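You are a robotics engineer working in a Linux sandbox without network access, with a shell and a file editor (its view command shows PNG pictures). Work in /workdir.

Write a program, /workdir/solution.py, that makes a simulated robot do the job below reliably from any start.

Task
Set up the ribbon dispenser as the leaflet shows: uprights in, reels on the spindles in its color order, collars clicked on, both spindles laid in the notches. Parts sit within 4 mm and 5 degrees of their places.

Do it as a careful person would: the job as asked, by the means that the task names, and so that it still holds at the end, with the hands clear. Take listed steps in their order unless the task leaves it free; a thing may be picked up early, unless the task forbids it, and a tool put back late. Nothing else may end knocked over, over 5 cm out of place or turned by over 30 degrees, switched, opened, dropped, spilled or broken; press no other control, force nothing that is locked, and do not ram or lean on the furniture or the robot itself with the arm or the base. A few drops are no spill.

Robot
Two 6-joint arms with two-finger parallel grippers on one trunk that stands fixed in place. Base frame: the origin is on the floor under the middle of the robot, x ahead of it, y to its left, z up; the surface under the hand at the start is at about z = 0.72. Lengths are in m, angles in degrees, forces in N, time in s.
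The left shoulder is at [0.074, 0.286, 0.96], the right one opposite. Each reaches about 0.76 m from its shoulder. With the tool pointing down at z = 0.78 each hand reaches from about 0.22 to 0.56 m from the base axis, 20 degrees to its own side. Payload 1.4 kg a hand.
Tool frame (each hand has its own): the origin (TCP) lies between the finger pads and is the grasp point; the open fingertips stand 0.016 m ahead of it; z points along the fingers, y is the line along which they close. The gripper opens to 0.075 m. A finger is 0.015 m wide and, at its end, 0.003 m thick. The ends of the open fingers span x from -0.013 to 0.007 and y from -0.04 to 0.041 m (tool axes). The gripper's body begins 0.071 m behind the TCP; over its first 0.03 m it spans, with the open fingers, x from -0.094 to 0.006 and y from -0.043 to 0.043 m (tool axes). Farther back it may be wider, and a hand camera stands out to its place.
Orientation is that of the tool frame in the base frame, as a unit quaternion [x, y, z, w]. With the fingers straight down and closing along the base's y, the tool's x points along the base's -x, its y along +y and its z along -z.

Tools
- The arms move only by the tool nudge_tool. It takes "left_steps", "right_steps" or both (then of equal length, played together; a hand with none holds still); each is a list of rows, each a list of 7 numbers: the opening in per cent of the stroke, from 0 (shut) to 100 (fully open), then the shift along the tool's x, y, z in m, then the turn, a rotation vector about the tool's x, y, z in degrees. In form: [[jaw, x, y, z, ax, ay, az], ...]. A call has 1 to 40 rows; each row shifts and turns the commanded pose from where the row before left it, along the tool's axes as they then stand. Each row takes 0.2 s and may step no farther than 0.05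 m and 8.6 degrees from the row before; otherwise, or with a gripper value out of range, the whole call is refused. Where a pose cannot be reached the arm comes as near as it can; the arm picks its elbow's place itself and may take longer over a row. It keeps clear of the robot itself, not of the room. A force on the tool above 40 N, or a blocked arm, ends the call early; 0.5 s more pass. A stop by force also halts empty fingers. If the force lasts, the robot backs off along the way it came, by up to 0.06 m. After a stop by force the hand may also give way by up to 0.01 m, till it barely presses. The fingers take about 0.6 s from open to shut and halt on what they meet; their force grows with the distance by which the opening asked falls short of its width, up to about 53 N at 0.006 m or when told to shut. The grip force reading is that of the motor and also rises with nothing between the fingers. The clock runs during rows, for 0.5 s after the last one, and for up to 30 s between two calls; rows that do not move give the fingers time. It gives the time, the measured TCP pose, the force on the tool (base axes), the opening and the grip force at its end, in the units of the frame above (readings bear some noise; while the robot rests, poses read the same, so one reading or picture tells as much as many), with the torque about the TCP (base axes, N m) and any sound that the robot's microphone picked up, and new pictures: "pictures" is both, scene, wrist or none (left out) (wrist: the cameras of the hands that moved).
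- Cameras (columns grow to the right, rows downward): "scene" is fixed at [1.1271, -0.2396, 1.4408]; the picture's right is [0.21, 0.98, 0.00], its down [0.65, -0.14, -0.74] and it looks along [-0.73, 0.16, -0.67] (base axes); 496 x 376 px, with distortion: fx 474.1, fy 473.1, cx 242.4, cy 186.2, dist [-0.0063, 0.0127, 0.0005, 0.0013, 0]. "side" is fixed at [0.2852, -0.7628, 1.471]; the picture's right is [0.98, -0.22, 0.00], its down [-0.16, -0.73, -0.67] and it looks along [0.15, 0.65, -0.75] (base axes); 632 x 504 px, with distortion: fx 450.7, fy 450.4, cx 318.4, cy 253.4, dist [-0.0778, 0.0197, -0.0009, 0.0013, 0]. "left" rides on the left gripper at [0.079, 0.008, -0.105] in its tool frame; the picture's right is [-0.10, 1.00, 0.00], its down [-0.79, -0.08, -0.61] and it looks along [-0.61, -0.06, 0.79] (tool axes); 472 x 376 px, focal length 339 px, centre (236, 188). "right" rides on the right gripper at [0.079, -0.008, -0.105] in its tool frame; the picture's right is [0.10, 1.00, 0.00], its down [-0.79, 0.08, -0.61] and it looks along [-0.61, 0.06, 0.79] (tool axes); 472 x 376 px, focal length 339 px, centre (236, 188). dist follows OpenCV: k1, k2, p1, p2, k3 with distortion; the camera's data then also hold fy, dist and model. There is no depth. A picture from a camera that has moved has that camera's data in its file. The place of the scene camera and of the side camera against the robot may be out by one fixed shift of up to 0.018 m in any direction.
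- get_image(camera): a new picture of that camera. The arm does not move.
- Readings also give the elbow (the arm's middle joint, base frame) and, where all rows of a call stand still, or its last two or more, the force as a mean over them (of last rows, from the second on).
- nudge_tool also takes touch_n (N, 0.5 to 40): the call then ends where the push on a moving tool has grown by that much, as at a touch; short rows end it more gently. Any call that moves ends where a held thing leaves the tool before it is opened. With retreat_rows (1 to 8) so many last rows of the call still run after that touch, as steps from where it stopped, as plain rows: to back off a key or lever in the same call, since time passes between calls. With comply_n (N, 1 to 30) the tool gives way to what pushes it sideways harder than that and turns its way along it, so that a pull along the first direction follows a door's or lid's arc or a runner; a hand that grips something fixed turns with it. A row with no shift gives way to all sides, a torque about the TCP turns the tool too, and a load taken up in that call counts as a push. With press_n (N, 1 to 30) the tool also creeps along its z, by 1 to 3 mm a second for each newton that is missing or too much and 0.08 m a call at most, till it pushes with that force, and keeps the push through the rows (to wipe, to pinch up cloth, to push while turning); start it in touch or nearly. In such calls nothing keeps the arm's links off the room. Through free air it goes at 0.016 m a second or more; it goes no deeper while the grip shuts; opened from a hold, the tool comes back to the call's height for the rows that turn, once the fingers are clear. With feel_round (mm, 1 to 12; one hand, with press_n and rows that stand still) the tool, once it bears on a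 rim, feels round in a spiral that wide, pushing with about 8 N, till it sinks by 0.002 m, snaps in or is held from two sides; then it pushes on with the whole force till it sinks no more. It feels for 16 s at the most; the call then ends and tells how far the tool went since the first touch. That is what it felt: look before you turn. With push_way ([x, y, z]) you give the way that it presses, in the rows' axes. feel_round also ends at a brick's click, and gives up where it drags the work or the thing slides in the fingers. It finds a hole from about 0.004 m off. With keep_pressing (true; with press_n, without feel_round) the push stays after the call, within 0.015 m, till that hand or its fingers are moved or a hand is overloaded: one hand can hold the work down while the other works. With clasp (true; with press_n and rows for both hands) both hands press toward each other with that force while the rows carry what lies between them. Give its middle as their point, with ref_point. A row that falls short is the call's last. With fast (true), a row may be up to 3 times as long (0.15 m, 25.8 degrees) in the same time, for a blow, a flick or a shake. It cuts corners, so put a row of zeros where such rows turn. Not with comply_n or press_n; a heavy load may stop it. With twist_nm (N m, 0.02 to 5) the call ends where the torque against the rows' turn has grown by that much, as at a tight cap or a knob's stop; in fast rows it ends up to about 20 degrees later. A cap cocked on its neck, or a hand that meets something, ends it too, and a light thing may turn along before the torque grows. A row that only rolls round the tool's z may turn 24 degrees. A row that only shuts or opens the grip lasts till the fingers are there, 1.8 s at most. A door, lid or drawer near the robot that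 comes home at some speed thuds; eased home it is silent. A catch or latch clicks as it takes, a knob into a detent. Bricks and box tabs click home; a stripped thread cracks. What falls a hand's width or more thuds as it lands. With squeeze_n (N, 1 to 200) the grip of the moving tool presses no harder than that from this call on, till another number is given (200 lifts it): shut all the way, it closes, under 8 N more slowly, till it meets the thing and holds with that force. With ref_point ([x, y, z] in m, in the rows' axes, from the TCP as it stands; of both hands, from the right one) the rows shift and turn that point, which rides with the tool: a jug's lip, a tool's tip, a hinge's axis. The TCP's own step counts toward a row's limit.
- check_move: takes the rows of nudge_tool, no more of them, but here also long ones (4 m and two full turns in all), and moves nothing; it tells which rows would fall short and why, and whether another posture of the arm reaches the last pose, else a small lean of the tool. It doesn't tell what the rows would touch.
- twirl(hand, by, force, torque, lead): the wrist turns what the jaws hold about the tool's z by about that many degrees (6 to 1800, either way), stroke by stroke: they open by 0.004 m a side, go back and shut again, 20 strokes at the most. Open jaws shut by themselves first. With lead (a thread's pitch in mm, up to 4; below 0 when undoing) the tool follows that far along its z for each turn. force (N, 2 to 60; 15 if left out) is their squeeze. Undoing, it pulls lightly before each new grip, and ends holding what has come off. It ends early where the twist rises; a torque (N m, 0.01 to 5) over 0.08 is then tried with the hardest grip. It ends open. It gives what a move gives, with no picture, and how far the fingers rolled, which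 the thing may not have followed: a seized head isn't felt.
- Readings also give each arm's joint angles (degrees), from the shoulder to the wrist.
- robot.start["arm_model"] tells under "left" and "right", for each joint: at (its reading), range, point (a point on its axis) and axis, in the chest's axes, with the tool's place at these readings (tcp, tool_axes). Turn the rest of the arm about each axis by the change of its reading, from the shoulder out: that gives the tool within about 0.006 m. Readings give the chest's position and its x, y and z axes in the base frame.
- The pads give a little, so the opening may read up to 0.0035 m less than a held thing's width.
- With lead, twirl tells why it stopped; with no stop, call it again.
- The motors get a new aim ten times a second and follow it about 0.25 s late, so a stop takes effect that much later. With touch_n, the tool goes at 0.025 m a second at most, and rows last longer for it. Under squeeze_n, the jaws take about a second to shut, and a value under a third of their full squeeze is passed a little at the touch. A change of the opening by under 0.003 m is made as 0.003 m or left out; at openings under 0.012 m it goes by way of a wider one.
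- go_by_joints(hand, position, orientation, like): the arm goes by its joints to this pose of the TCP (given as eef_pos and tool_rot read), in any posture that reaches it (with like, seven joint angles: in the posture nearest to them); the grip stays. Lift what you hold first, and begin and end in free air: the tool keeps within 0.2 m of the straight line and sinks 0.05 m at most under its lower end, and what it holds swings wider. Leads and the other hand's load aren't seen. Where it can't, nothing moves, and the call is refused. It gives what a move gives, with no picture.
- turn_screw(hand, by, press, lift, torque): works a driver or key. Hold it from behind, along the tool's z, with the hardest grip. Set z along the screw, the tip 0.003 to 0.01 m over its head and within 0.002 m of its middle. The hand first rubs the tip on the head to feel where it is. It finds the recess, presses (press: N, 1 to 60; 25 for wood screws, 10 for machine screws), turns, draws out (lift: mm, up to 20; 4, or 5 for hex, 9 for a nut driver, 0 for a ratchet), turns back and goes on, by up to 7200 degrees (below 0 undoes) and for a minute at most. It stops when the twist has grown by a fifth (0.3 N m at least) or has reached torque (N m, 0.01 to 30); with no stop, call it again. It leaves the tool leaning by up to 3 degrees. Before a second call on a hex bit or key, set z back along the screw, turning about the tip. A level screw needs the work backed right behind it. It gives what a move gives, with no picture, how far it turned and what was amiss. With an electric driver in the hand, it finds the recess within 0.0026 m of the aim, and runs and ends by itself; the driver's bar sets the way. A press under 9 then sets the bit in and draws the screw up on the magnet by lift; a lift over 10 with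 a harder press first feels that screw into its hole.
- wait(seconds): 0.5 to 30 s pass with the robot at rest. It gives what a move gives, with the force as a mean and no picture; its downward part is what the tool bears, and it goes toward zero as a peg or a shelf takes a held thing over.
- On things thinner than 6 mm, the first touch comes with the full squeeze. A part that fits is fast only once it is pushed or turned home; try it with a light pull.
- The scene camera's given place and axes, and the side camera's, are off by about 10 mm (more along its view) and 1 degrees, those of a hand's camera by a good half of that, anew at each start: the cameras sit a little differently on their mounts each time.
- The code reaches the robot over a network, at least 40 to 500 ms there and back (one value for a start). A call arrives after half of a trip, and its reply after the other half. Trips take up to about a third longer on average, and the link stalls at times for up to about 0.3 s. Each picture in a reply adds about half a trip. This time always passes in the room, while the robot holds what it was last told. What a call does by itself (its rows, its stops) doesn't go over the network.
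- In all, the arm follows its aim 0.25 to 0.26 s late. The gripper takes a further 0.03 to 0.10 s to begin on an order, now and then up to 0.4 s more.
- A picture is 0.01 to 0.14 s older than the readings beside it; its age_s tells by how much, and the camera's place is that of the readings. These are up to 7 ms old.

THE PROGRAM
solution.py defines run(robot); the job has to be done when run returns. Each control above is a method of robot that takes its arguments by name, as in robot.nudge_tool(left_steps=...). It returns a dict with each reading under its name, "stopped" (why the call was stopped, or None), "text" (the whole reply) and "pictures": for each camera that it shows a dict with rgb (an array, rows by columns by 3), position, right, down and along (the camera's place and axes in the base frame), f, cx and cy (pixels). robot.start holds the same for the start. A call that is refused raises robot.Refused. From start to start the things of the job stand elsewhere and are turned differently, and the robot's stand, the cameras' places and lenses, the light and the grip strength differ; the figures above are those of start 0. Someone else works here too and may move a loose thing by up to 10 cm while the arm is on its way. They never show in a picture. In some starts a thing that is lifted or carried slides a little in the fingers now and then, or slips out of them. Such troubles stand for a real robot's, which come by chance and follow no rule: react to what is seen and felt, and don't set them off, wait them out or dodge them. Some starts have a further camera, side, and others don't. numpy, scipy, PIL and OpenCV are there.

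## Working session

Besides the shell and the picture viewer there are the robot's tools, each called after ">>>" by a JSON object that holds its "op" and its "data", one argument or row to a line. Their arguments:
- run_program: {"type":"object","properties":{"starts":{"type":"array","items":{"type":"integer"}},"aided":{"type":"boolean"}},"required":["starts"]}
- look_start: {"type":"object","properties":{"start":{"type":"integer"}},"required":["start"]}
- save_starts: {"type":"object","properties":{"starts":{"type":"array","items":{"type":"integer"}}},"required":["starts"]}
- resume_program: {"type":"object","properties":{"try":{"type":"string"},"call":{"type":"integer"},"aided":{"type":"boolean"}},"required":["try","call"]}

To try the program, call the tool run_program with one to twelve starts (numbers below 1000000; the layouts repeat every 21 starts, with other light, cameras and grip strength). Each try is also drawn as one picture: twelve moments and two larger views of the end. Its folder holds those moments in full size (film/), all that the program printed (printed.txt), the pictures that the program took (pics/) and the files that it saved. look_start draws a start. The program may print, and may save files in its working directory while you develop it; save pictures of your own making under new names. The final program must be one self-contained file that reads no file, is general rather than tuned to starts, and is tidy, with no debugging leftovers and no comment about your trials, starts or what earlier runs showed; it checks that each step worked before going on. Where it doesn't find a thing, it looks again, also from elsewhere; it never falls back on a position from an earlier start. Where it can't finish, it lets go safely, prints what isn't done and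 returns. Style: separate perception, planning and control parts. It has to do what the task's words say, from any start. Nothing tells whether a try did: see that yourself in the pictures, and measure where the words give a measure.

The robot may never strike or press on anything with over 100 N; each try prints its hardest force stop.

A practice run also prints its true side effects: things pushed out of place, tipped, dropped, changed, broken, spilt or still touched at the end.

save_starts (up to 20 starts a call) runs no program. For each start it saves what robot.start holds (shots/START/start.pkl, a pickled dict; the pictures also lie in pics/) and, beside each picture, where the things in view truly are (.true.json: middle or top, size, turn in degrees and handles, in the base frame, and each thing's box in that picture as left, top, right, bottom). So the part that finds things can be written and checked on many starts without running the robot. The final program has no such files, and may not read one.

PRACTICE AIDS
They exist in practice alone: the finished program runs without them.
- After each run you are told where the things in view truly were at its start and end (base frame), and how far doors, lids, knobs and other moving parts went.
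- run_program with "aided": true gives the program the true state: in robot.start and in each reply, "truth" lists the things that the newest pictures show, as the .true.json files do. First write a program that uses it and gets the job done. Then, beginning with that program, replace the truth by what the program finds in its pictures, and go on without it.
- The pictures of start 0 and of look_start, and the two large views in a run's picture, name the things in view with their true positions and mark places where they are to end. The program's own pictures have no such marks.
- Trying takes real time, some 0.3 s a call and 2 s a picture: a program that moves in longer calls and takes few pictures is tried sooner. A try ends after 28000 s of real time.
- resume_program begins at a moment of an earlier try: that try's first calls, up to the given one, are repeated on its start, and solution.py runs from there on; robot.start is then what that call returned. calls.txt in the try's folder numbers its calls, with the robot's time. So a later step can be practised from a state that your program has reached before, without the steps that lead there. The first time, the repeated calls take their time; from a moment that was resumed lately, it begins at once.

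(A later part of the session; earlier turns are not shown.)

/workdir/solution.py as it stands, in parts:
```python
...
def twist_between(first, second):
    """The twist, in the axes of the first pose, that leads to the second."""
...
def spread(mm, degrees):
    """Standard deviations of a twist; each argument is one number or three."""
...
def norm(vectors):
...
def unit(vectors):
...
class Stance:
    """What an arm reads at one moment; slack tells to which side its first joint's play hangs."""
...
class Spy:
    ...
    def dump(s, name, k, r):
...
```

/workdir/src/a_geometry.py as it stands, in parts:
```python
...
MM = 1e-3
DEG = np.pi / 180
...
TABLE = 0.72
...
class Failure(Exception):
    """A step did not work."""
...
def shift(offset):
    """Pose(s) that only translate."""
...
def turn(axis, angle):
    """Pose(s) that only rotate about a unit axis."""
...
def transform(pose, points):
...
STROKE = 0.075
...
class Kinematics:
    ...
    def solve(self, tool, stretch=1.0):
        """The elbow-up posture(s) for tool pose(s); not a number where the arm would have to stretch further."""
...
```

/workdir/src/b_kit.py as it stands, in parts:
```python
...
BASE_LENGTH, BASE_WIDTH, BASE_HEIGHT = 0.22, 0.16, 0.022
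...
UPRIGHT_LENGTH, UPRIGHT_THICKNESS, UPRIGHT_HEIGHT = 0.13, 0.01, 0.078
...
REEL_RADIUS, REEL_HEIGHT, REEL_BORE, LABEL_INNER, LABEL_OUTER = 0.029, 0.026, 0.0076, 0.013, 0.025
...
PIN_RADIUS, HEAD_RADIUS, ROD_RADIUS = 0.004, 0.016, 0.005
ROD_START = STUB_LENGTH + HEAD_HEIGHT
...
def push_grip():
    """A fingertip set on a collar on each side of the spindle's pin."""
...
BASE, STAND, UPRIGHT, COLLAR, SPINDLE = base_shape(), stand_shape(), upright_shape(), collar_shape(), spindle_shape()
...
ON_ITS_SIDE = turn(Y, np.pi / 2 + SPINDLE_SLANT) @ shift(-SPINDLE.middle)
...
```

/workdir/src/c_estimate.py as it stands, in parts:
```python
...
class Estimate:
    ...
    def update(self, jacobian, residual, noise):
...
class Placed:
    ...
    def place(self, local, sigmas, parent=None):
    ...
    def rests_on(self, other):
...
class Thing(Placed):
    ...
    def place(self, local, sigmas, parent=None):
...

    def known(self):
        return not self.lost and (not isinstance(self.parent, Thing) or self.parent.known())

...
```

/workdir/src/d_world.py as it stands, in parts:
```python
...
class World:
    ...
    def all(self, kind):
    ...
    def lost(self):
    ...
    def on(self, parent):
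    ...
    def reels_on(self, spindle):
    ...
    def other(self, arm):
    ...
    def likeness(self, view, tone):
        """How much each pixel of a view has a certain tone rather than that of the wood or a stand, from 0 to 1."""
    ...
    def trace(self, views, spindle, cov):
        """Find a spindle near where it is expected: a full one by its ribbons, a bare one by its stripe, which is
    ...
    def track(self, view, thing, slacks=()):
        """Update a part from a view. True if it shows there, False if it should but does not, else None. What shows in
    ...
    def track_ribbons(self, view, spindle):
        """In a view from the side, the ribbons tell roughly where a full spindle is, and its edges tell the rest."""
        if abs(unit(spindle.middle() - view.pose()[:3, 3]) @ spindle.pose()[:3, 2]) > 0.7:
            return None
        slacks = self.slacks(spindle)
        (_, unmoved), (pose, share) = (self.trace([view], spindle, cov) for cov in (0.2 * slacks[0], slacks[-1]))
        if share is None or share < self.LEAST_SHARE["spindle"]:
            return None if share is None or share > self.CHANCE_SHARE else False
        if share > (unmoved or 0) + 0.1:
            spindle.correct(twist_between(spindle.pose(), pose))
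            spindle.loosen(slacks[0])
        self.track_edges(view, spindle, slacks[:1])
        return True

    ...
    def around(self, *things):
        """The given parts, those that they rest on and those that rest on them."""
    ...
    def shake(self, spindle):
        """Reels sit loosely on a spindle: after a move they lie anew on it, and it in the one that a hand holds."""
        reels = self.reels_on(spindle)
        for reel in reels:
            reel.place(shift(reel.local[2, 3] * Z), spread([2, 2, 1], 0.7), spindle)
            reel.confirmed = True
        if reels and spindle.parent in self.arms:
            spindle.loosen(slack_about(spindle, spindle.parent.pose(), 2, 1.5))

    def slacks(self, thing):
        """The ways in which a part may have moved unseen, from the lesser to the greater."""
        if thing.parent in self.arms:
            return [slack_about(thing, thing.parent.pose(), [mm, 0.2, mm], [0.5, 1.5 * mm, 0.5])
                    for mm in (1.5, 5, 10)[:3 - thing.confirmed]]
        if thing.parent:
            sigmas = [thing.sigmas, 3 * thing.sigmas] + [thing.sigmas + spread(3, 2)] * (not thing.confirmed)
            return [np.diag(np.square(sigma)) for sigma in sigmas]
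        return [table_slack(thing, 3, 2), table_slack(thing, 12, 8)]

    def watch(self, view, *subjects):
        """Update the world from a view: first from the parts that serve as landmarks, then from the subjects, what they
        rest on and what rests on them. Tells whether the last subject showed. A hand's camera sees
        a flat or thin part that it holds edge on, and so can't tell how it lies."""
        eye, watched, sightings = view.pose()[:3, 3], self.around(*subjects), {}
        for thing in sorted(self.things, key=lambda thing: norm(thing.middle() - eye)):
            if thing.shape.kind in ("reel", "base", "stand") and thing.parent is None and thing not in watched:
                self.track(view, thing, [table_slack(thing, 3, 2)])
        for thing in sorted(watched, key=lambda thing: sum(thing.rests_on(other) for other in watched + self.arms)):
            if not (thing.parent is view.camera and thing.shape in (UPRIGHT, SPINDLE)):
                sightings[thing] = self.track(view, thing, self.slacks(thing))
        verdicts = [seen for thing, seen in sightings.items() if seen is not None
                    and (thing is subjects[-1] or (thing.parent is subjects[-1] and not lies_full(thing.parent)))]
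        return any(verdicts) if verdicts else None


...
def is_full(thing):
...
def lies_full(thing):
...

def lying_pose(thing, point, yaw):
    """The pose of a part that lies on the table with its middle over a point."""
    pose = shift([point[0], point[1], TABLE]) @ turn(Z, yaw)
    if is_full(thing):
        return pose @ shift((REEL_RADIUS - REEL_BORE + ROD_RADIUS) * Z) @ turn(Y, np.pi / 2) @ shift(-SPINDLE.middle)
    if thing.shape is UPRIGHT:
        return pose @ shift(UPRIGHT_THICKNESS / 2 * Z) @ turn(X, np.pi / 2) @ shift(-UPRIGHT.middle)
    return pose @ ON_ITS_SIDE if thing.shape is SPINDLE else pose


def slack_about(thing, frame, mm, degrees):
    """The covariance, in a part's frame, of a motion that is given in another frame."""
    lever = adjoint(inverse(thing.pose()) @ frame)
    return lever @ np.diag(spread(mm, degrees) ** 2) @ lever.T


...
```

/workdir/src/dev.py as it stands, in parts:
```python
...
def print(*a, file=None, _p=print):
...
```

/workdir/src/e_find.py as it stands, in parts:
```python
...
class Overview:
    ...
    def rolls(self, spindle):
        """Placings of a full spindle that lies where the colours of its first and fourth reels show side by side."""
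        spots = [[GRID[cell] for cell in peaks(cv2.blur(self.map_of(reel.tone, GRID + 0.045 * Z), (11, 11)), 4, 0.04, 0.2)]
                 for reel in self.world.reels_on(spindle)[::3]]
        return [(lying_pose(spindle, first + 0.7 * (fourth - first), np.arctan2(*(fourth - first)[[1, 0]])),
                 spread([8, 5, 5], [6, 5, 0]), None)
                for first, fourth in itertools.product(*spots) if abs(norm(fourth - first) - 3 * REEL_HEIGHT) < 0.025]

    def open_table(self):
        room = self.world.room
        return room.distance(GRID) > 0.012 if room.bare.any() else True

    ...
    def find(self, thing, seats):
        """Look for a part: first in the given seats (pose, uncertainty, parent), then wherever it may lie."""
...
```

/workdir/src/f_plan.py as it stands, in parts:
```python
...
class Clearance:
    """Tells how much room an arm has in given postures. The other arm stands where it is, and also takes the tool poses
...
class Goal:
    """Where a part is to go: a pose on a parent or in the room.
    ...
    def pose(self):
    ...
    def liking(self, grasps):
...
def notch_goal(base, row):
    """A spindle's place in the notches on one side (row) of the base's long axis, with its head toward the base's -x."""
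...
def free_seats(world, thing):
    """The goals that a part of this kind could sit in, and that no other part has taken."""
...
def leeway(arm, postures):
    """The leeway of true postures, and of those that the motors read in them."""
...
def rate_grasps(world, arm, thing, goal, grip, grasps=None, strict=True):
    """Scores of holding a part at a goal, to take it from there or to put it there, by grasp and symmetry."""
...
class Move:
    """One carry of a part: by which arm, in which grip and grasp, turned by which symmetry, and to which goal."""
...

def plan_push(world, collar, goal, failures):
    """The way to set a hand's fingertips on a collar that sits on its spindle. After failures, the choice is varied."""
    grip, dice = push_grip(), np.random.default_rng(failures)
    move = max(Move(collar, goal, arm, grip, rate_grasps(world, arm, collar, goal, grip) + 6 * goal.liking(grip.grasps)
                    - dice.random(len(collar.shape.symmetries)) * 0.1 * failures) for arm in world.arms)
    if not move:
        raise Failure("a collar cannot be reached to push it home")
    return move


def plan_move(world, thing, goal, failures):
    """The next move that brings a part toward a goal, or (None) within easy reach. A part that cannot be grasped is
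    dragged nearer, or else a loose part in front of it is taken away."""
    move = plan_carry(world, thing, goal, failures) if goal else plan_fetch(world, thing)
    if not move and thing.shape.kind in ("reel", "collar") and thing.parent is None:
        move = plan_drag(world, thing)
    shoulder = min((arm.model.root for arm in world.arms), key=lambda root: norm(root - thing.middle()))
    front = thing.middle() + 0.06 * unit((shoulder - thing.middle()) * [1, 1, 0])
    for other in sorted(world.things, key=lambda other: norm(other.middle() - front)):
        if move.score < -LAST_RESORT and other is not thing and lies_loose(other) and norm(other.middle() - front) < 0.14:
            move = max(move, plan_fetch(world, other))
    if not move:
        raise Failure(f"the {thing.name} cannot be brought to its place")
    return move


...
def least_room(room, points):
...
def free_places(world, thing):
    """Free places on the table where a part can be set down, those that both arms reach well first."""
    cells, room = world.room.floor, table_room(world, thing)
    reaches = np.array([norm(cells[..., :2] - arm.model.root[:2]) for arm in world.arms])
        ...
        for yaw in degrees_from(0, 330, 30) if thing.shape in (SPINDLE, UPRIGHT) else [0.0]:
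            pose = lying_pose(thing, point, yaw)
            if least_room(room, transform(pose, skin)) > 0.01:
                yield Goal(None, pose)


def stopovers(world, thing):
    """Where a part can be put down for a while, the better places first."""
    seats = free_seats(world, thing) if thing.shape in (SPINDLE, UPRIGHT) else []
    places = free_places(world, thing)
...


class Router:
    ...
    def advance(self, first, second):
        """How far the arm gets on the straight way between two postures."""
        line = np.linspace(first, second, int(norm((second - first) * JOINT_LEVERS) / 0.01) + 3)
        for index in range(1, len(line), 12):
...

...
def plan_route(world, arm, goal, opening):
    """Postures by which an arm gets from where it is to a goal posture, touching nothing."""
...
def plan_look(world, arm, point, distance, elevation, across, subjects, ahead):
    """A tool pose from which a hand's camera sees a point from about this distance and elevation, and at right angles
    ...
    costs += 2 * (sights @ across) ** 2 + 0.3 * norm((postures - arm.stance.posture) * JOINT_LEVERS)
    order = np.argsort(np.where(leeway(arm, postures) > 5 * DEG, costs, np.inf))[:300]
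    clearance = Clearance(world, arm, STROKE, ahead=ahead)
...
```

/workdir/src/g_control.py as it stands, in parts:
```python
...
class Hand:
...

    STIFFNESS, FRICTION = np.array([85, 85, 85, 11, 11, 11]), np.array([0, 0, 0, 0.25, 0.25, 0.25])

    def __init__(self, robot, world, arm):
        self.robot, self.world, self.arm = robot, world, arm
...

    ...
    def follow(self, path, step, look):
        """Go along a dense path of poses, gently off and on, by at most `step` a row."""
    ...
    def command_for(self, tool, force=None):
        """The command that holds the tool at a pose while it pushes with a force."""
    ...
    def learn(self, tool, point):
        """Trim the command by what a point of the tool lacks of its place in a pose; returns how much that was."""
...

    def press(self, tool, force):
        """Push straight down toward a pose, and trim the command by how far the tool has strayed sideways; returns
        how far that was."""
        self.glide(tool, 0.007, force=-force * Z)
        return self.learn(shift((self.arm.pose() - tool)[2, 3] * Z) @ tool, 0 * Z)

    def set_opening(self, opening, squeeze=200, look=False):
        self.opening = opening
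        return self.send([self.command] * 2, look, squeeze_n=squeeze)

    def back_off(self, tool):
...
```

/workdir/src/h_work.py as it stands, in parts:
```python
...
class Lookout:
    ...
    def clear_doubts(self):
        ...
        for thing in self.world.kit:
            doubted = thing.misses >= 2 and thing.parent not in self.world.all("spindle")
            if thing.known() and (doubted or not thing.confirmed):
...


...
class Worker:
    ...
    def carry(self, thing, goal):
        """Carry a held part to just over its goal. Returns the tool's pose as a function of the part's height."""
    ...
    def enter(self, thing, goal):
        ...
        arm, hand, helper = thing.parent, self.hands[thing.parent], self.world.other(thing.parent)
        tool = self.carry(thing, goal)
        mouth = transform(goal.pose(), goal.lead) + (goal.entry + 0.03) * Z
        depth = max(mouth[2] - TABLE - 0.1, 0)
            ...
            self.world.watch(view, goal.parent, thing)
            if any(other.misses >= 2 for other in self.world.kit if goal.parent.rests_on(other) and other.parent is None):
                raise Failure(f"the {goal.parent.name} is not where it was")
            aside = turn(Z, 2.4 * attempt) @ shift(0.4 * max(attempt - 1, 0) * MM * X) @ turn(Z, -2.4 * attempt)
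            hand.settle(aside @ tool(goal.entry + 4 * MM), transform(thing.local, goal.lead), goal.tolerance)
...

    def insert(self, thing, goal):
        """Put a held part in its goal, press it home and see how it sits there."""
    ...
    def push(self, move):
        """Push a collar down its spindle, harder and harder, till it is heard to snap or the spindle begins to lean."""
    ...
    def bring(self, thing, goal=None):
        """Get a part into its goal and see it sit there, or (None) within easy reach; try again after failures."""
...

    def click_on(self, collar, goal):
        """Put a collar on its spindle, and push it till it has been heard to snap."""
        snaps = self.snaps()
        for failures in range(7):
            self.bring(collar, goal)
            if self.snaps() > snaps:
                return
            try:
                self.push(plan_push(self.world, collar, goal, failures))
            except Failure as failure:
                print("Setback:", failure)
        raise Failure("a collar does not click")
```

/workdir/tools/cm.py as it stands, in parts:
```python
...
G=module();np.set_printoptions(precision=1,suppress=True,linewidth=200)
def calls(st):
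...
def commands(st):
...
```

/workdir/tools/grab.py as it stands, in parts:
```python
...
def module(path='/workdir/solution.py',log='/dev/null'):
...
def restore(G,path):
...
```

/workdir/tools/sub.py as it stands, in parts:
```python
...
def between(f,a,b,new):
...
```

```bash
cd /workdir && python3 tools/pv.py runs/020_start104 '559,560,603,604,608-612' 4 0.8; ./s 104 604 680 "lack|route|see |^#" | head -24;  python3 - <<'E'
import sys;sys.path.insert(0,'/workdir/tools')
from cm import *
for n,(name,k,r) in enumerate(calls(104)):
    if n in(559,560):print([(t['name'][-7:],(np.array(t['centre'])*1e3).round(),t.get('turn',t.get('yaw')),t['tilt']) for t in r['truth'] if 'reel' not in t['name']])
E
```

```text
SURE? spindle 1 False
 trace spindle False 0.09 0.13 moved [0 0 0] 
 trace spindle False 0.10 0.12 moved [0 0 0] 
 trace spindle False 0.03 0.12 moved [0 0 0] 
 trace spindle False 0.05 0.11 moved [0 0 0] 
LOST spindle
 EVID spindle [458.5 -18.8 784.8] 0.04 err[18.5 -30.8 14.8] tilt90/90
 EVID spindle [416.9 190.3 821.4] 0.25 
 EVID spindle [535.6 195.1 821.5] 0.31 
 EVID spindle [433.9 12.8 773.8] 0.40 err[-6.1 0.8 3.8] tilt90/90
 EVID spindle [432.5 3.4 762.4] 0.23 err[-7.5 -8.6 -7.6] tilt90/84
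 EVID spindle [457 -16.8 783.7] 0.06 err[17 -28.8 13.7] tilt90/90
 EVID spindle [416.9 190.2 821.4] 0.15 
 EVID spindle [535.8 195.1 821.5] 0.16 
 EVID spindle [438.4 14.1 770.5] 0.50 err[-1.6 2.1 0.5] tilt90/88
 EVID spindle [454.5 4.9 745.9] 0.19 err[14.5 -7.1 -24.1] tilt90/85
 EVID spindle [441.3 7.4 761.3] 0.23 err[1.3 -4.6 -8.7] tilt90/89
 EVID spindle [457.2 17.5 757.7] 0.31 err[17.2 5.5 -12.3] tilt90/85
 EVID spindle [459.1 -16.2 785.1] 0.05 err[19.1 -28.2 15.1] tilt90/90
 EVID spindle [416.9 190.2 821.4] 0.22 
 EVID spindle [535.8 195.2 821.4] 0.18 
 EVID spindle [428.6 0.4 753.8] 0.14 err[-11.4 -11.6 -16.2] tilt90/85
 EVID spindle [451.8 6.3 753.7] 0.14 err[11.8 -5.7 -16.3] tilt90/90
[('er base', array([500., -20., 731.]), -90.0, 0), ('upright', array([ 500., -104.,  765.]), 180.0, 0), ('upright', array([500.,  64., 765.]), 0.0, 0), ('spindle', array([537., -21., 786.]), -180.0, 90), ('spindle', array([459.,  18., 831.]), 177.0, 88), (' collar', array([537., -92., 786.]), -180.0, 90)]
[('er base', array([500., -20., 731.]), -90.0, 0), ('upright', array([ 500., -104.,  765.]), 180.0, 0), ('upright', array([500.,  64., 765.]), 0.0, 0), ('spindle', array([537., -21., 786.]), -180.0, 90), ('spindle', array([459.,  18., 831.]), 177.0, 88), (' collar', array([537., -92., 786.]), -180.0, 90)]
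```

View /workdir/v/a.jpg

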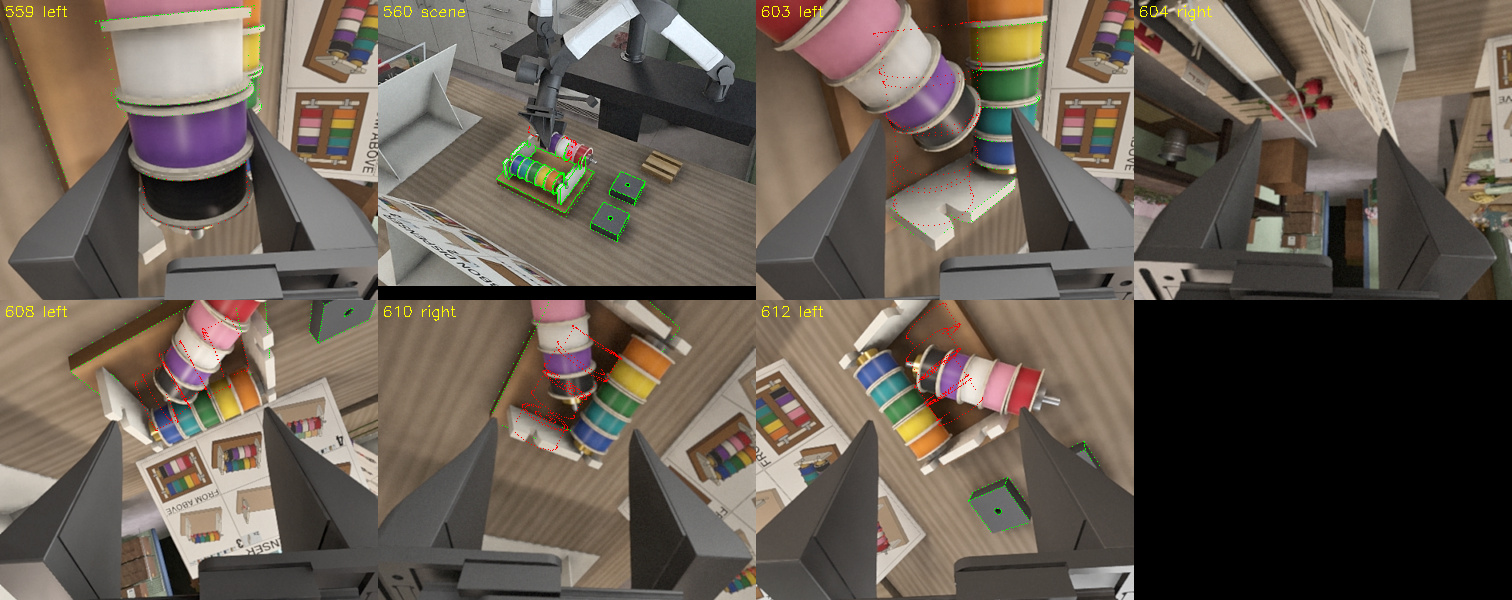

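```bash
cd /workdir && cat > tools/t49.py <<'E'
from cm import *
import os
for d in sorted(glob.glob('/workdir/runs/01[3-9]_*')+glob.glob('/workdir/runs/02*')):
  st=d.split('start')[-1]
  if d!=sorted(glob.glob('/workdir/runs/*_start%s'%st))[-1] or (sys.argv[1:] and not os.path.basename(d).startswith(sys.argv[1])):continue
  hold={};out=[]
  for n,(name,k,r) in enumerate(calls(st)):
    for h in('left','right'):
        if h+'_steps' not in k:continue
        if 'left the tool' in r['text']:out.append('OUT#%d'%n)
        if k[h+'_steps'][-1][0]>0 or r[h+'_width']<.004:hold.pop(h,0);continue
        if not r.get('pictures') or not r.get('truth'):continue
        T=np.linalg.inv(G['Stance'](h,r,0).tool);w=r[h+'_width']
        c=[(i,t) for i,t in enumerate(r['truth']) if (('reel' in t['name']) if .05<w<.06 else ('collar' in t['name']) if .025<w<.035 else ('upright' in t['name'] or t['name'].endswith('spindle')))]
        if not c:continue
        P=np.array([G['transform'](T,np.array(t['centre'])) for i,t in c]);j=G['norm'](P-hold.get(h,0)).argmin()
        if h in hold and .007<G['norm'](P[j]-hold[h])<.07:out.append('%s#%d:%d'%(c[j][1]['name'].split()[-1][:3],n,G['norm'](P[j]-hold[h])*1e3))
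        hold[h]=P[j]
  print(st,n,*out)
E
python3 tools/t49.py
```

```text
43 394 ree#125:7 ree#146:11 spi#201:9 spi#213:8 ree#311:11
49 518 upr#32:9 spi#76:8 ree#96:8 ree#113:7 ree#134:10 ree#172:15 spi#206:17 ree#244:8 ree#275:8 ree#306:7 ree#323:8 ree#436:8 ree#450:10 ree#492:7
46 109 upr#35:9 upr#56:7 spi#82:10
50 172
52 423 spi#86:13 ree#141:10 ree#174:9 ree#196:7 spi#250:27 ree#287:14 ree#309:15 ree#344:13 ree#365:19 ree#400:13
58 99 upr#32:9
60 550 upr#32:18 upr#56:13 spi#76:13 spi#88:12 ree#110:15 ree#132:15 ree#155:16 ree#173:11 ree#195:17 spi#215:16 ree#238:14 ree#255:20 ree#276:8 ree#289:12 ree#306:18 ree#330:14 ree#448:9 ree#464:19 ree#517:14 ree#534:16
61 37
62 595 upr#35:10 spi#79:10 ree#138:8 ree#180:9 spi#204:9 ree#245:8 ree#296:8 ree#455:13 ree#471:11
44 7
63 525 upr#76:20 spi#99:12 ree#122:8 ree#156:7 ree#201:9 spi#222:9 ree#283:10 ree#347:10 ree#482:11 ree#507:9
65 841 spi#114:14 ree#183:8 ree#371:7 ree#486:11
67 569 upr#30:9 spi#76:10 ree#124:11 ree#179:12 ree#196:9 spi#229:11 ree#283:9 ree#345:8 col#382:7 ree#504:12 ree#529:7
71 323 ree#189:11 ree#227:9
77 115
80 101
82 617 upr#56:16 ree#128:7 ree#178:7 ree#232:11 ree#396:8 ree#532:12
69 454
86 305
88 906 upr#31:9 upr#59:8 spi#83:11 ree#112:11 ree#170:10 spi#230:13 ree#255:8 ree#294:7 ree#337:8 ree#370:9 col#446:7 ree#486:13 OUT#565
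89 62 OUT#54
90 727 spi#210:15 ree#249:8 ree#267:7 ree#284:8 ree#322:9 OUT#348 spi#372:67 ree#461:7 ree#495:7 col#605:12 ree#652:12 ree#665:54 ree#700:12
92 648 ree#232:11 ree#272:8 spi#290:7 ree#575:10 ree#593:8
93 511 upr#30:9 ree#111:8 ree#184:17 ree#236:10 spi#270:9 ree#296:9 ree#313:8 ree#349:7 ree#366:8 ree#472:7
98 35
99 210 spi#34:35 upr#49:23 spi#105:34 spi#118:17 spi#133:14 OUT#135 ree#182:13
104 871 upr#30:9 spi#87:8 ree#111:7 ree#147:8 ree#202:8 ree#250:10 spi#277:7 ree#349:7 ree#366:10 ree#396:7 ree#532:12
107 568 spi#117:11 ree#187:8 ree#490:11
109 470 upr#30:9 spi#78:10 ree#102:10 ree#155:10 spi#204:13 ree#233:8 ree#295:8 col#374:8 ree#413:13 ree#447:8
110 618 upr#117:8 ree#198:10 ree#235:9 ree#271:11 ree#344:7 ree#362:8 ree#414:10 ree#435:10 ree#534:12 ree#550:8
114 537 upr#32:9 ree#102:8 ree#170:16 ree#221:10 spi#252:16 ree#281:9 ree#299:10 ree#482:7 ree#516:9
119 555 OUT#40 spi#131:16 ree#170:9 ree#258:12 spi#279:15 spi#296:11 ree#349:10 col#490:13
120 591 spi#39:36 upr#58:22 spi#102:32 spi#119:14 ree#144:7 ree#183:19 ree#221:12 spi#254:48 ree#280:7 ree#352:7 ree#371:13 ree#486:14 ree#499:9 ree#528:11
96 632 spi#64:9 upr#108:10 spi#157:10 ree#179:8 spi#304:14
```

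```bash
cd /workdir && cat > tools/t48.py <<'E'
from cm import *
M=[]
for st in (96,119,107,109,110,114,120,104,90,92,88,93):
  for n,h,k,r,c,q,s in commands(st):
    d=np.abs(np.degrees(s.posture-q))
    if not r['stopped'] and s.posture[2]>.6 and r[h+'_ft_force'][2]>7 and d.max()<20:M.append([*d,st,n,G['norm']((s.tool-c)[:3,3])*1e3])
M=np.array(M)
for j in (1,3,4,8):print(j,[(round(m[j],1),int(m[6]),int(m[7])) for m in M[np.argsort(-M[:,j])[:5]].tolist()])
E
python3 tools/t48.py; python3 tools/grab.py runs/020_start104 plan_look 559 /tmp/g/look104.pkl & python3 tools/grab.py runs/020_start104 Overview.find 613 /tmp/g/fall104.pkl; wait; grep -c "get_image {'camera': 'scene'}" runs/020_start*/dev.txt
```

```text
1 [(7.4, 110, 484), (7.2, 96, 630), (7.2, 96, 513), (7.0, 119, 479), (6.5, 114, 429)]
3 [(12.2, 92, 558), (12.2, 92, 542), (11.4, 92, 525), (11.0, 92, 557), (11.0, 92, 541)]
4 [(2.1, 120, 67), (2.0, 92, 542), (1.9, 92, 525), (1.8, 92, 524), (1.8, 92, 558)]
8 [(111.9, 92, 542), (111.5, 92, 558), (108.9, 96, 553), (104.8, 114, 63), (102.1, 119, 118)]
saved at 559
saved at 618
runs/020_start104/dev.txt:43
runs/020_start107/dev.txt:1
runs/020_start109/dev.txt:3
runs/020_start110/dev.txt:2
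runs/020_start114/dev.txt:1
runs/020_start119/dev.txt:7
runs/020_start120/dev.txt:1
runs/020_start96/dev.txt:1
```

```bash
cd /workdir && python3 - <<'E'
import sys;sys.path.insert(0,'tools')
from cm import *
C={n:c for n,h,k,r,c,q,s in commands(96) if 547<n<555}
pickle.dump(C,open('/tmp/g/c96.pkl','wb'))
open('solution.py','a').write('''
def main(robot):
    C=%r
    C={k:np.array(v) for k,v in C.items()};cur=[C[553]];tw=twist_between(C[553],C[554])
    def go(poses,**o):
        rows=[]
        for p in poses:rows.append([18.7]+(twist_between(cur[0],p)/spread(1e3,1)).tolist());cur[0]=p
        r=robot.nudge_tool(left_steps=rows,**o);t=Stance('left',r,0).tool
        print(len(rows),round(norm((t-cur[0])[:3,3])*1e3),np.round(t[:3,3]*1e3),r['left_ft_force'],r['stopped'],[l for l in r['text'].splitlines() if l.startswith('heard')])
        if r['stopped']:cur[0]=t
        return r
    r=robot.nudge_tool(left_steps=[[18.7,0,0,0,0,0,0]]*15,press_n=22,push_way=unit(tw[:3]).tolist())
    print(r['left_eef_pos'],r['left_ft_force'],r['stopped'],[l for l in r['text'].splitlines() if not l.startswith(('left','right','chest'))])
'''%{k:v.tolist() for k,v in C.items()})
E
sed -n 552,556p runs/020_start96/calls.txt | cut -c1-80
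```

```text
552 1372.8 s nudge_tool
553 1374.6 s nudge_tool
554 1376.9 s nudge_tool
555 1378.8 s nudge_tool
556 1380.7 s nudge_tool
```

>>> {"op": "resume_program", "data": {
  "try": "020_start96",
  "call": 553
}}

```text
start 96: the program ran to its end; ended at 1379 s after 1 calls; force stops 0; side effects: rr collar is still touched; picture: runs/021_start96/film.png
truly, at the start (base frame, m): ribbon dispenser base middle [0.6, -0.02, 0.731], turned -90.0 degrees; notched upright middle [0.374, 0.255, 0.765], turned -89.0 degrees; notched upright middle [0.418, 0.256, 0.765], turned -89.0 degrees; ribbon spindle middle [0.388, 0.142, 0.731], turned -98.0 degrees; satin reel middle [0.456, -0.252, 0.733], turned 167.0 degrees; satin reel middle [0.775, -0.205, 0.733], turned -171.0 degrees; satin reel middle [0.551, -0.275, 0.733], turned 96.0 degrees; satin reel middle [0.359, -0.107, 0.733], turned -150.0 degrees; satin reel middle [0.568, -0.181, 0.733], turned -82.0 degrees; ribbon spindle middle [0.753, 0.083, 0.731], turned -24.0 degrees; satin reel middle [0.736, -0.079, 0.733], turned 92.0 degrees; satin reel middle [0.449, -0.103, 0.733], turned -91.0 degrees; satin reel middle [0.652, -0.195, 0.733], turned 93.0 degrees; satin reel middle [0.552, 0.305, 0.733], turned 161.0 degrees; satin reel middle [0.41, -0.42, 0.733], turned -138.0 degrees; spindle collar middle [0.386, -0.019, 0.726], turned -24.0 degrees
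truly, at the end (base frame, m): ribbon dispenser base middle [0.6, -0.02, 0.731], turned -90.0 degrees; notched upright middle [0.6, -0.103, 0.765], turned -180.0 degrees; notched upright middle [0.601, 0.063, 0.765], turned 0.0 degrees; ribbon spindle middle [0.525, 0.194, 0.822], turned 122.0 degrees; satin reel middle [0.644, 0.196, 0.768], turned -150.0 degrees; satin reel middle [0.644, 0.196, 0.794], turned -145.0 degrees; satin reel middle [0.644, 0.196, 0.82], turned 142.0 degrees; satin reel middle [0.643, 0.197, 0.846], turned -121.0 degrees; satin reel middle [0.642, 0.197, 0.872], turned -32.0 degrees; ribbon spindle middle [0.643, 0.196, 0.823], turned -9.0 degrees; satin reel middle [0.525, 0.194, 0.767], turned 128.0 degrees; satin reel middle [0.525, 0.196, 0.793], turned -33.0 degrees; satin reel middle [0.525, 0.194, 0.819], turned 138.0 degrees; satin reel middle [0.525, 0.194, 0.845], turned 141.0 degrees; satin reel middle [0.526, 0.195, 0.871], turned -65.0 degrees; spindle collar middle [0.64, 0.197, 0.895], turned 5.0 degrees
[0.6542, 0.196, 0.9182] [2.3, -0.2, 0.7] stopped in row 15 (left hand): the arm was blocked (hand on something outside); the commanded pose is now the measured one ['clock: 1378.7', 'stops so far: 1', 'stopped in row 15 (left hand): the arm was blocked (hand on something outside); the commanded pose is now the measured one']
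```

```bash
cd /workdir && ./ed <<'E'
between('g','    def press(self','    def set_opening','''    def press(self, tool, force):
        """Push straight down toward a pose, and trim the command by how far the tool has strayed sideways; returns
        how far that was. A push that needs more than LONGEST_LAG of the soft arm is eased off to that at once."""
        peak = self.command_for(tool, -force * Z)
        lag = norm((peak - self.command_for(tool))[:3, 3])
        eased = self.command_for(tool, -force * Z * self.LONGEST_LAG / max(lag, self.LONGEST_LAG))
        self.follow(np.array([self.command, peak, eased]), 0.007, False)
        return self.learn(shift((self.arm.pose() - tool)[2, 3] * Z) @ tool, 0 * Z)

''')
sub('g','''0.25, 0.25, 0.25])
''','''0.25, 0.25, 0.25])
    LONGEST_LAG = 0.088
''')
between('f','def plan_push(','def plan_move(','''def plan_push(world, collar, failures):
    """The way to set a hand's fingertips on a collar that sits on its spindle, as steeply as can be. After failures,
    the choice is varied."""
    grip, goal, dice = push_grip(), Goal(None, collar.pose(), entry=0.0, pitch=15 * DEG), np.random.default_rng(failures)
    move = max(Move(collar, goal, arm, grip, rate_grasps(world, arm, collar, goal, grip, strict=False)
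                    + 6 * goal.liking(grip.grasps) - dice.random(len(collar.shape.symmetries)) * 0.1 * failures)
               for arm in world.arms)
    if not move:
        raise Failure("a collar cannot be reached to push it home")
    return move


''')
between('h','    def click_on(self','        raise Failure("a collar does not click")','''    def click_on(self, collar, goal):
        """Put a collar on its spindle, and push it till it has been heard to snap."""
        snaps = self.snaps()
        for failures in range(6):
            self.bring(collar, goal)
            try:
                if self.snaps() == snaps:
                    self.push(plan_push(self.world, collar, failures))
            except Failure as failure:
                print("Setback:", failure)
            if self.snaps() > snaps:
                return
''')
E
cat > tools/t50.py <<'E'
from grab import *
G=module(log='/dev/stdout');globals().update({k:v for k,v in G.items() if k not in('print','__name__')})
a=restore(G,'/tmp/g/look104.pkl');w,arm=a[:2];print(a[2:6],len(a[7]));T=plan_look(*a);print(T is not None and (T[:3,3]*1e3,arm.model.solve(T)/DEG))
try:print(len(plan_route(w,arm,arm.model.solve(T),STROKE)))
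except Exception as e:print(e)
print(w.other(arm).stance.posture/DEG)
w,o=restore(G,'/tmp/g/fall104.pkl')[0].world,restore(G,'/tmp/g/fall104.pkl')[0];w=o.world;t=w.lost()[0]
ims=[np.hstack([v.rgb.astype(np.uint8)]+[np.dstack([w.likeness(v,r.tone)*255]*3).astype(np.uint8) for r in w.reels_on(t)]) for v in o.views if v.stance]
cv2.imwrite('/workdir/v/a.jpg',cv2.resize(np.vstack(ims[:3])[...,::-1],None,fx=.6,fy=.6))
E
python3 tools/t50.py
```

```text
[array([ 0.5, -0. ,  0.8]), np.float64(0.2649705221074962), 0.5235987755982988, array([ 0., -1.,  0.])] 2
False
'NoneType' object is not subscriptable
[ 53.8  52.4  75.   31.  130.7 -41. ]
```

View /workdir/v/a.jpg

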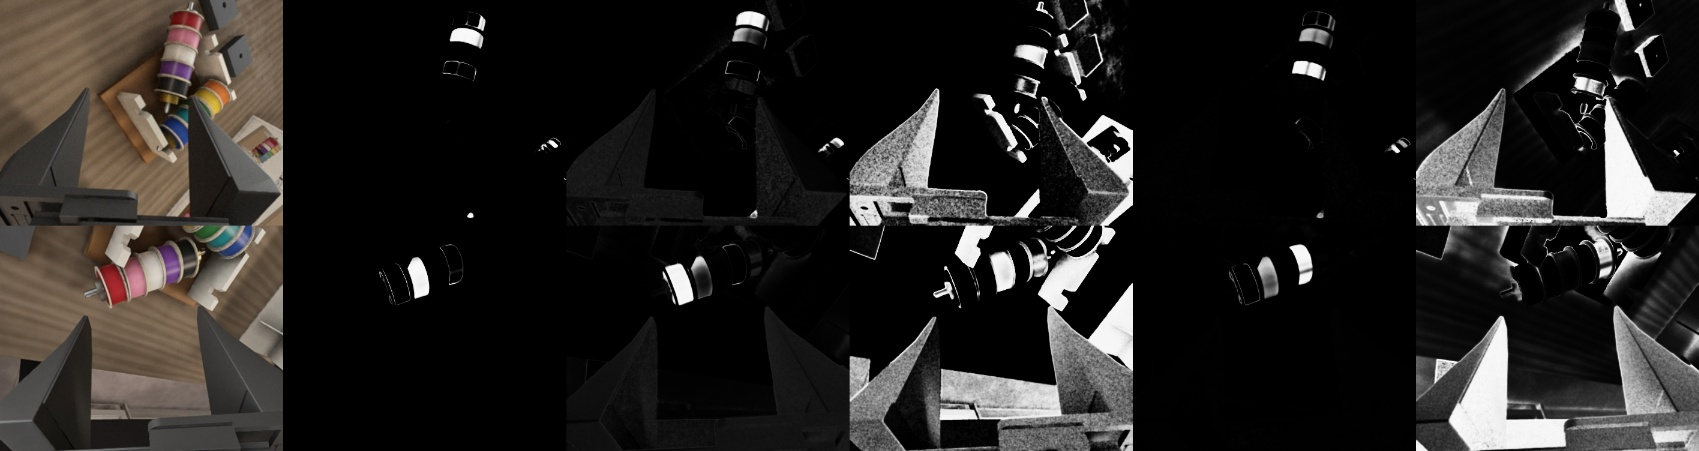

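```bash
cd /workdir && cat >> tools/t50.py <<'E'
print([(r.name,r.local[:3,3]*1e3) for r in w.on(t)]);w=a[0];print([(r.name,r.local[:3,3]*1e3) for r in w.on(a[6][1])])
E
python3 tools/t50.py | tail -2; grep -n "see \(red\|pink\) reel True" runs/020_start104/dev.txt | tail -12 | cut -c1-150
```

```text
[('red reel', array([ 1.6,  4.7, 45.9])), ('pink reel', array([ 0. ,  0. , 40.6])), ('white reel', array([ 0. ,  0. , 68.5])), ('purple reel', array([  0. ,   0. , 104.3])), ('black reel', array([  0.,   0., 132.])), ('collar', array([  0.4,   0.5, 158.8]))]
[('red reel', array([-1.5, -0.4, 38.3])), ('pink reel', array([ 4.7, -0.9, 40.7])), ('white reel', array([-0.3,  0.3, 68.5])), ('purple reel', array([  0. ,   0. , 104.3])), ('black reel', array([  0.,   0., 132.])), ('collar', array([  0.4,   0.5, 158.8]))]
1205:    see red reel True 0.85(1.4) 0.85(1.1) 0.82(1.4) n69 moved [ 0.2  0.2 -0. ] 0.2d err[-4.8  0.8 -0.1] tilt0/1
1206:    see pink reel True 0.67(2.0) 0.70(0.8) 0.76(1.5) n81 moved [ 0.  -0.1 -0.1] 0.0d err[-5.   2.  -0.6] tilt0/1
1236:    see red reel True 0.88(1.1) n69 moved [ 0.1  0.1 -0. ] 0.1d err[-4.6  1.2 -0.4] tilt0/1
1237:    see pink reel True 0.73(2.0) 0.66(1.1) 0.65(0.9) n118 moved [-0.  -0.1 -0.1] 0.0d err[-4.9  2.3 -0.9] tilt0/1
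1365:    see red reel True 0.82(1.7) 0.84(1.8) 0.78(1.7) n100 moved [ 0.  -0.1  0.2] 0.1d err[-4.5  1.1 -0.2] tilt0/1
1366:    see pink reel True 0.78(2.5) 0.76(0.9) 0.77(0.6) n115 moved [ 0.  -0.4  0.1] 0.1d err[-4.8  1.9 -0.7] tilt0/1
1378:    see pink reel True 0.24(0.9) 0.75(4.8) 0.77(2.0) n53 moved [ 5.3 -5.  -2.7] 0.2d err[ 0.5 -3.4 -3.4] tilt0/1
1389:    see red reel True 0.52(4.0) 0.45(3.4) 0.69(2.8) n214 moved [ 3.1 -0.3 10.5] 2.0d err[-1.8  0.9 -3.2] tilt0/2
1396:    see red reel True 0.70(1.4) 0.70(1.3) 0.69(0.8) n228 moved [-3.7 -1.9  2.1] 0.4d err[-6.9  3.8  3.2] tilt88/89
1397:    see pink reel True 0.32(2.9) 0.37(3.6) 0.83(3.3) n42 moved [ 2.6 10.4 -4. ] 1.4d err[-3.   1.3 -1.3] tilt88/88
1410:    see pink reel True 0.74(1.2) 0.74(0.8) 0.74(0.9) n34 moved [-0.2 -0.   0.4] 0.1d err[-3.5  0.9 -0.4] tilt88/88
1505:    see red reel True 0.17(2.8) 0.28(4.6) 0.68(2.8) n31 moved [ 4.3 -8.7 -1.7] 1.8d err[ 6.6 22.  13. ] tilt90/90
```

```bash
cd /workdir && ./ed <<'E'
between('d','def lying_pose(','def slack_about','''def table_poses(thing, point, yaw):
    """The poses in which a part can rest on the table with its middle over a point."""
    if is_full(thing):
        rests = [shift((REEL_RADIUS - REEL_BORE + ROD_RADIUS) * Z) @ turn(Y, np.pi / 2) @ shift(-SPINDLE.middle)]
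    elif thing.shape is UPRIGHT:
        rests = [np.eye(4), shift(UPRIGHT_THICKNESS / 2 * Z) @ turn(X, np.pi / 2) @ shift(-UPRIGHT.middle)]
    else:
        rests = [ON_ITS_SIDE if thing.shape is SPINDLE else np.eye(4)]
    return shift([point[0], point[1], TABLE]) @ turn(Z, yaw) @ rests


''')
between('e','        return [(lying_pose(spindle','    def open_table','''        return [(pose, spread([12, 5, 5], [6, 5, 0]), None)
                for first, fourth in itertools.product(*spots) if abs(norm(fourth - first) - 3 * REEL_HEIGHT) < 0.025
                for pose in shift(np.outer([0, BASE_HEIGHT], Z))
                @ table_poses(spindle, first + 0.7 * (fourth - first), np.arctan2(*(fourth - first)[[1, 0]]))]

''')
sub('f','''            pose = lying_pose(thing, point, yaw)
            if least_room(room, transform(pose, skin)) > 0.01:
                yield Goal(None, pose)''','''            for pose in table_poses(thing, point, yaw):
                if least_room(room, transform(pose, skin)) > 0.01:
                    yield Goal(None, pose)''')
sub('f','''    """Where a part can be put down for a while, the better places first."""
    seats = free_seats(world, thing) if thing.shape in (SPINDLE, UPRIGHT) else []''','''    """Where a part can be put down for a while, the better places first. A seat needs a hold that is well known."""
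    seats = free_seats(world, thing) if thing.shape in (SPINDLE, UPRIGHT) and not thing.doubted() else []''')
sub('c','''    def known(self):''','''    def doubted(self):
        return self.misses >= 2

    def known(self):''')
sub('h','''            doubted = thing.misses >= 2 and''','''            doubted = thing.doubted() and''')
sub('h','''            if any(other.misses >= 2 for other in self.world.kit if goal.parent.rests_on(other) and other.parent is None):
                raise Failure(f"the {goal.parent.name} is not where it was")
''','''            if any(other.doubted() for other in self.world.kit if goal.parent.rests_on(other) and other.parent is None):
                raise Failure(f"the {goal.parent.name} is not where it was")
            if norm(twist_between(hold, thing.local) / spread(14, 20)) > 1 or (attempt and thing.doubted()):
                raise Failure(f"the {thing.name} has slid in the fingers")
''')
sub('h','''        tool = self.carry(thing, goal)
        mouth''','''        hold, tool = thing.local, self.carry(thing, goal)
        mouth''')
between('d','''        for reel in reels:
            reel.place(shift(reel.local[2, 3] * Z)''','            reel.confirmed = True','''        for level, reel in enumerate(reels):
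            height = ROD_START + level * REEL_HEIGHT + (level + 1) * 0.4 * MM * lies_full(spindle)
            reel.place(shift(height * Z), spread([2, 2, 1], 0.7), spindle)
''')
sub('d','''        if thing.parent:
            sigmas =''','''        if thing.parent and lies_full(thing.parent):
            return []
        if thing.parent:
            sigmas =''')
sub('d','''[:3, 2]) > 0.7:
            return None
        slacks = self.slacks(spindle)
        (_, unmoved), (pose, share) = (self.trace([view], spindle, cov) for cov in (0.2 * slacks[0], slacks[-1]))''','''[:3, 2]) > 0.8:
            return None
        slacks, slide = self.slacks(spindle), np.diag(spread([0, 0, 25], 0) ** 2) * (spindle.parent in self.arms)
        (_, unmoved), (pose, share) = (self.trace([view], spindle, cov) for cov in (0.2 * slacks[0], slacks[-1] + slide))''')
sub('d','''            if not (thing.parent is view.camera and thing.shape in (UPRIGHT, SPINDLE)):''','''            if thing.parent is not view.camera or thing.shape not in (UPRIGHT, SPINDLE) or lies_full(thing):''')
between('f','    order = np.argsort(np.where(leeway','        line = np.linspace','''    order = np.argsort(costs)
    clearance = Clearance(world, arm, STROKE, ahead=ahead)
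    (centres, radii), watched = Clearance(world, arm, STROKE).other, world.around(*subjects)
    for index in order[leeway(arm, postures[order]) > 5 * DEG]:
''')
E
cat > tools/t50.py <<'E'
from grab import *
import time
G=module(log='/dev/stdout');globals().update({k:v for k,v in G.items() if k not in('print','__name__')})
a=restore(G,'/tmp/g/look104.pkl');w,arm=a[:2];t0=time.time();T=plan_look(*a);print(T is not None and (T[:3,3]*1e3,arm.model.solve(T)/DEG),time.time()-t0,flush=True)
o=restore(G,'/tmp/g/fall104.pkl')[0];w=o.world;t=w.lost()[0];w.reels['red'].local[2,3]=.027;w.shake(t);o.find(t,[]);plan_move(w,t,notch_goal(w.all('base')[0],-1),0)
for f in('hold104','hold104b'):
  w,v,*s=restore(G,'/tmp/g/%s.pkl'%f);w.shake(s[-1]);w.track(v,s[-1],[0]);w.track(v,s[-1],[0])
E
python3 tools/grab.py runs/020_start104 World.watch 559 /tmp/g/hold104.pkl & python3 tools/grab.py runs/020_start104 World.watch 532 /tmp/g/hold104b.pkl; wait; python3 tools/t50.py
```

```text
  EVID spindle [436.6  13.9 771.9] 0.69 err[-3.4  1.9  1.9] tilt90/89
  EVID spindle [436.8  13.5 771.4] 0.70 err[-3.2  1.5  1.4] tilt90/88
  EVID spindle [430.5   5.3 766.9] 0.43 err[-9.5 -6.7 -3.1] tilt90/89
  EVID spindle [435.3  10.6 775.5] 0.55 err[-4.7 -1.4  5.5] tilt90/86
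  EVID spindle [437.8  14.7 770.7] 0.76 err[-2.2  2.7  0.7] tilt90/89
  EVID spindle [437.8  14.4 771.2] 0.71 err[-2.2  2.4  1.2] tilt90/88
  EVID spindle [434.3  10.7 769.5] 0.40 err[-5.7 -1.3 -0.5] tilt90/90
  EVID spindle [434.5  10.9 771. ] 0.42 err[-5.5 -1.1  1. ] tilt90/91
  EVID spindle [399.9  42.9 753. ] 0.11 
  EVID spindle [400.1  42.7 753.2] 0.12 
  EVID spindle [431.8   4.9 764.1] 0.22 err[-8.2 -7.1 -5.9] tilt90/88
  EVID spindle [431.6   7.2 771. ] 0.25 err[-8.4 -4.8  1. ] tilt90/90
  PLAN spindle w58 at [437.8  14.7 770.7] -0.08 0.1s left pitch 100 h92 direct
    trace spindle True 0.06 0.70 moved [ 1.2 36.4 -1.9] err[-0.7  0.4 -1.1] tilt88/85
    trace spindle True 0.71 0.71 moved [0. 0. 0.] err[-0.7  0.4 -1.1] tilt88/85
    trace spindle True 0.67 0.80 moved [0.1 2.2 4.1] err[-1.8  0.8  4.1] tilt88/80
    trace spindle True 0.80 0.80 moved [0. 0. 0.] err[-1.8  0.8  4.1] tilt88/80
```

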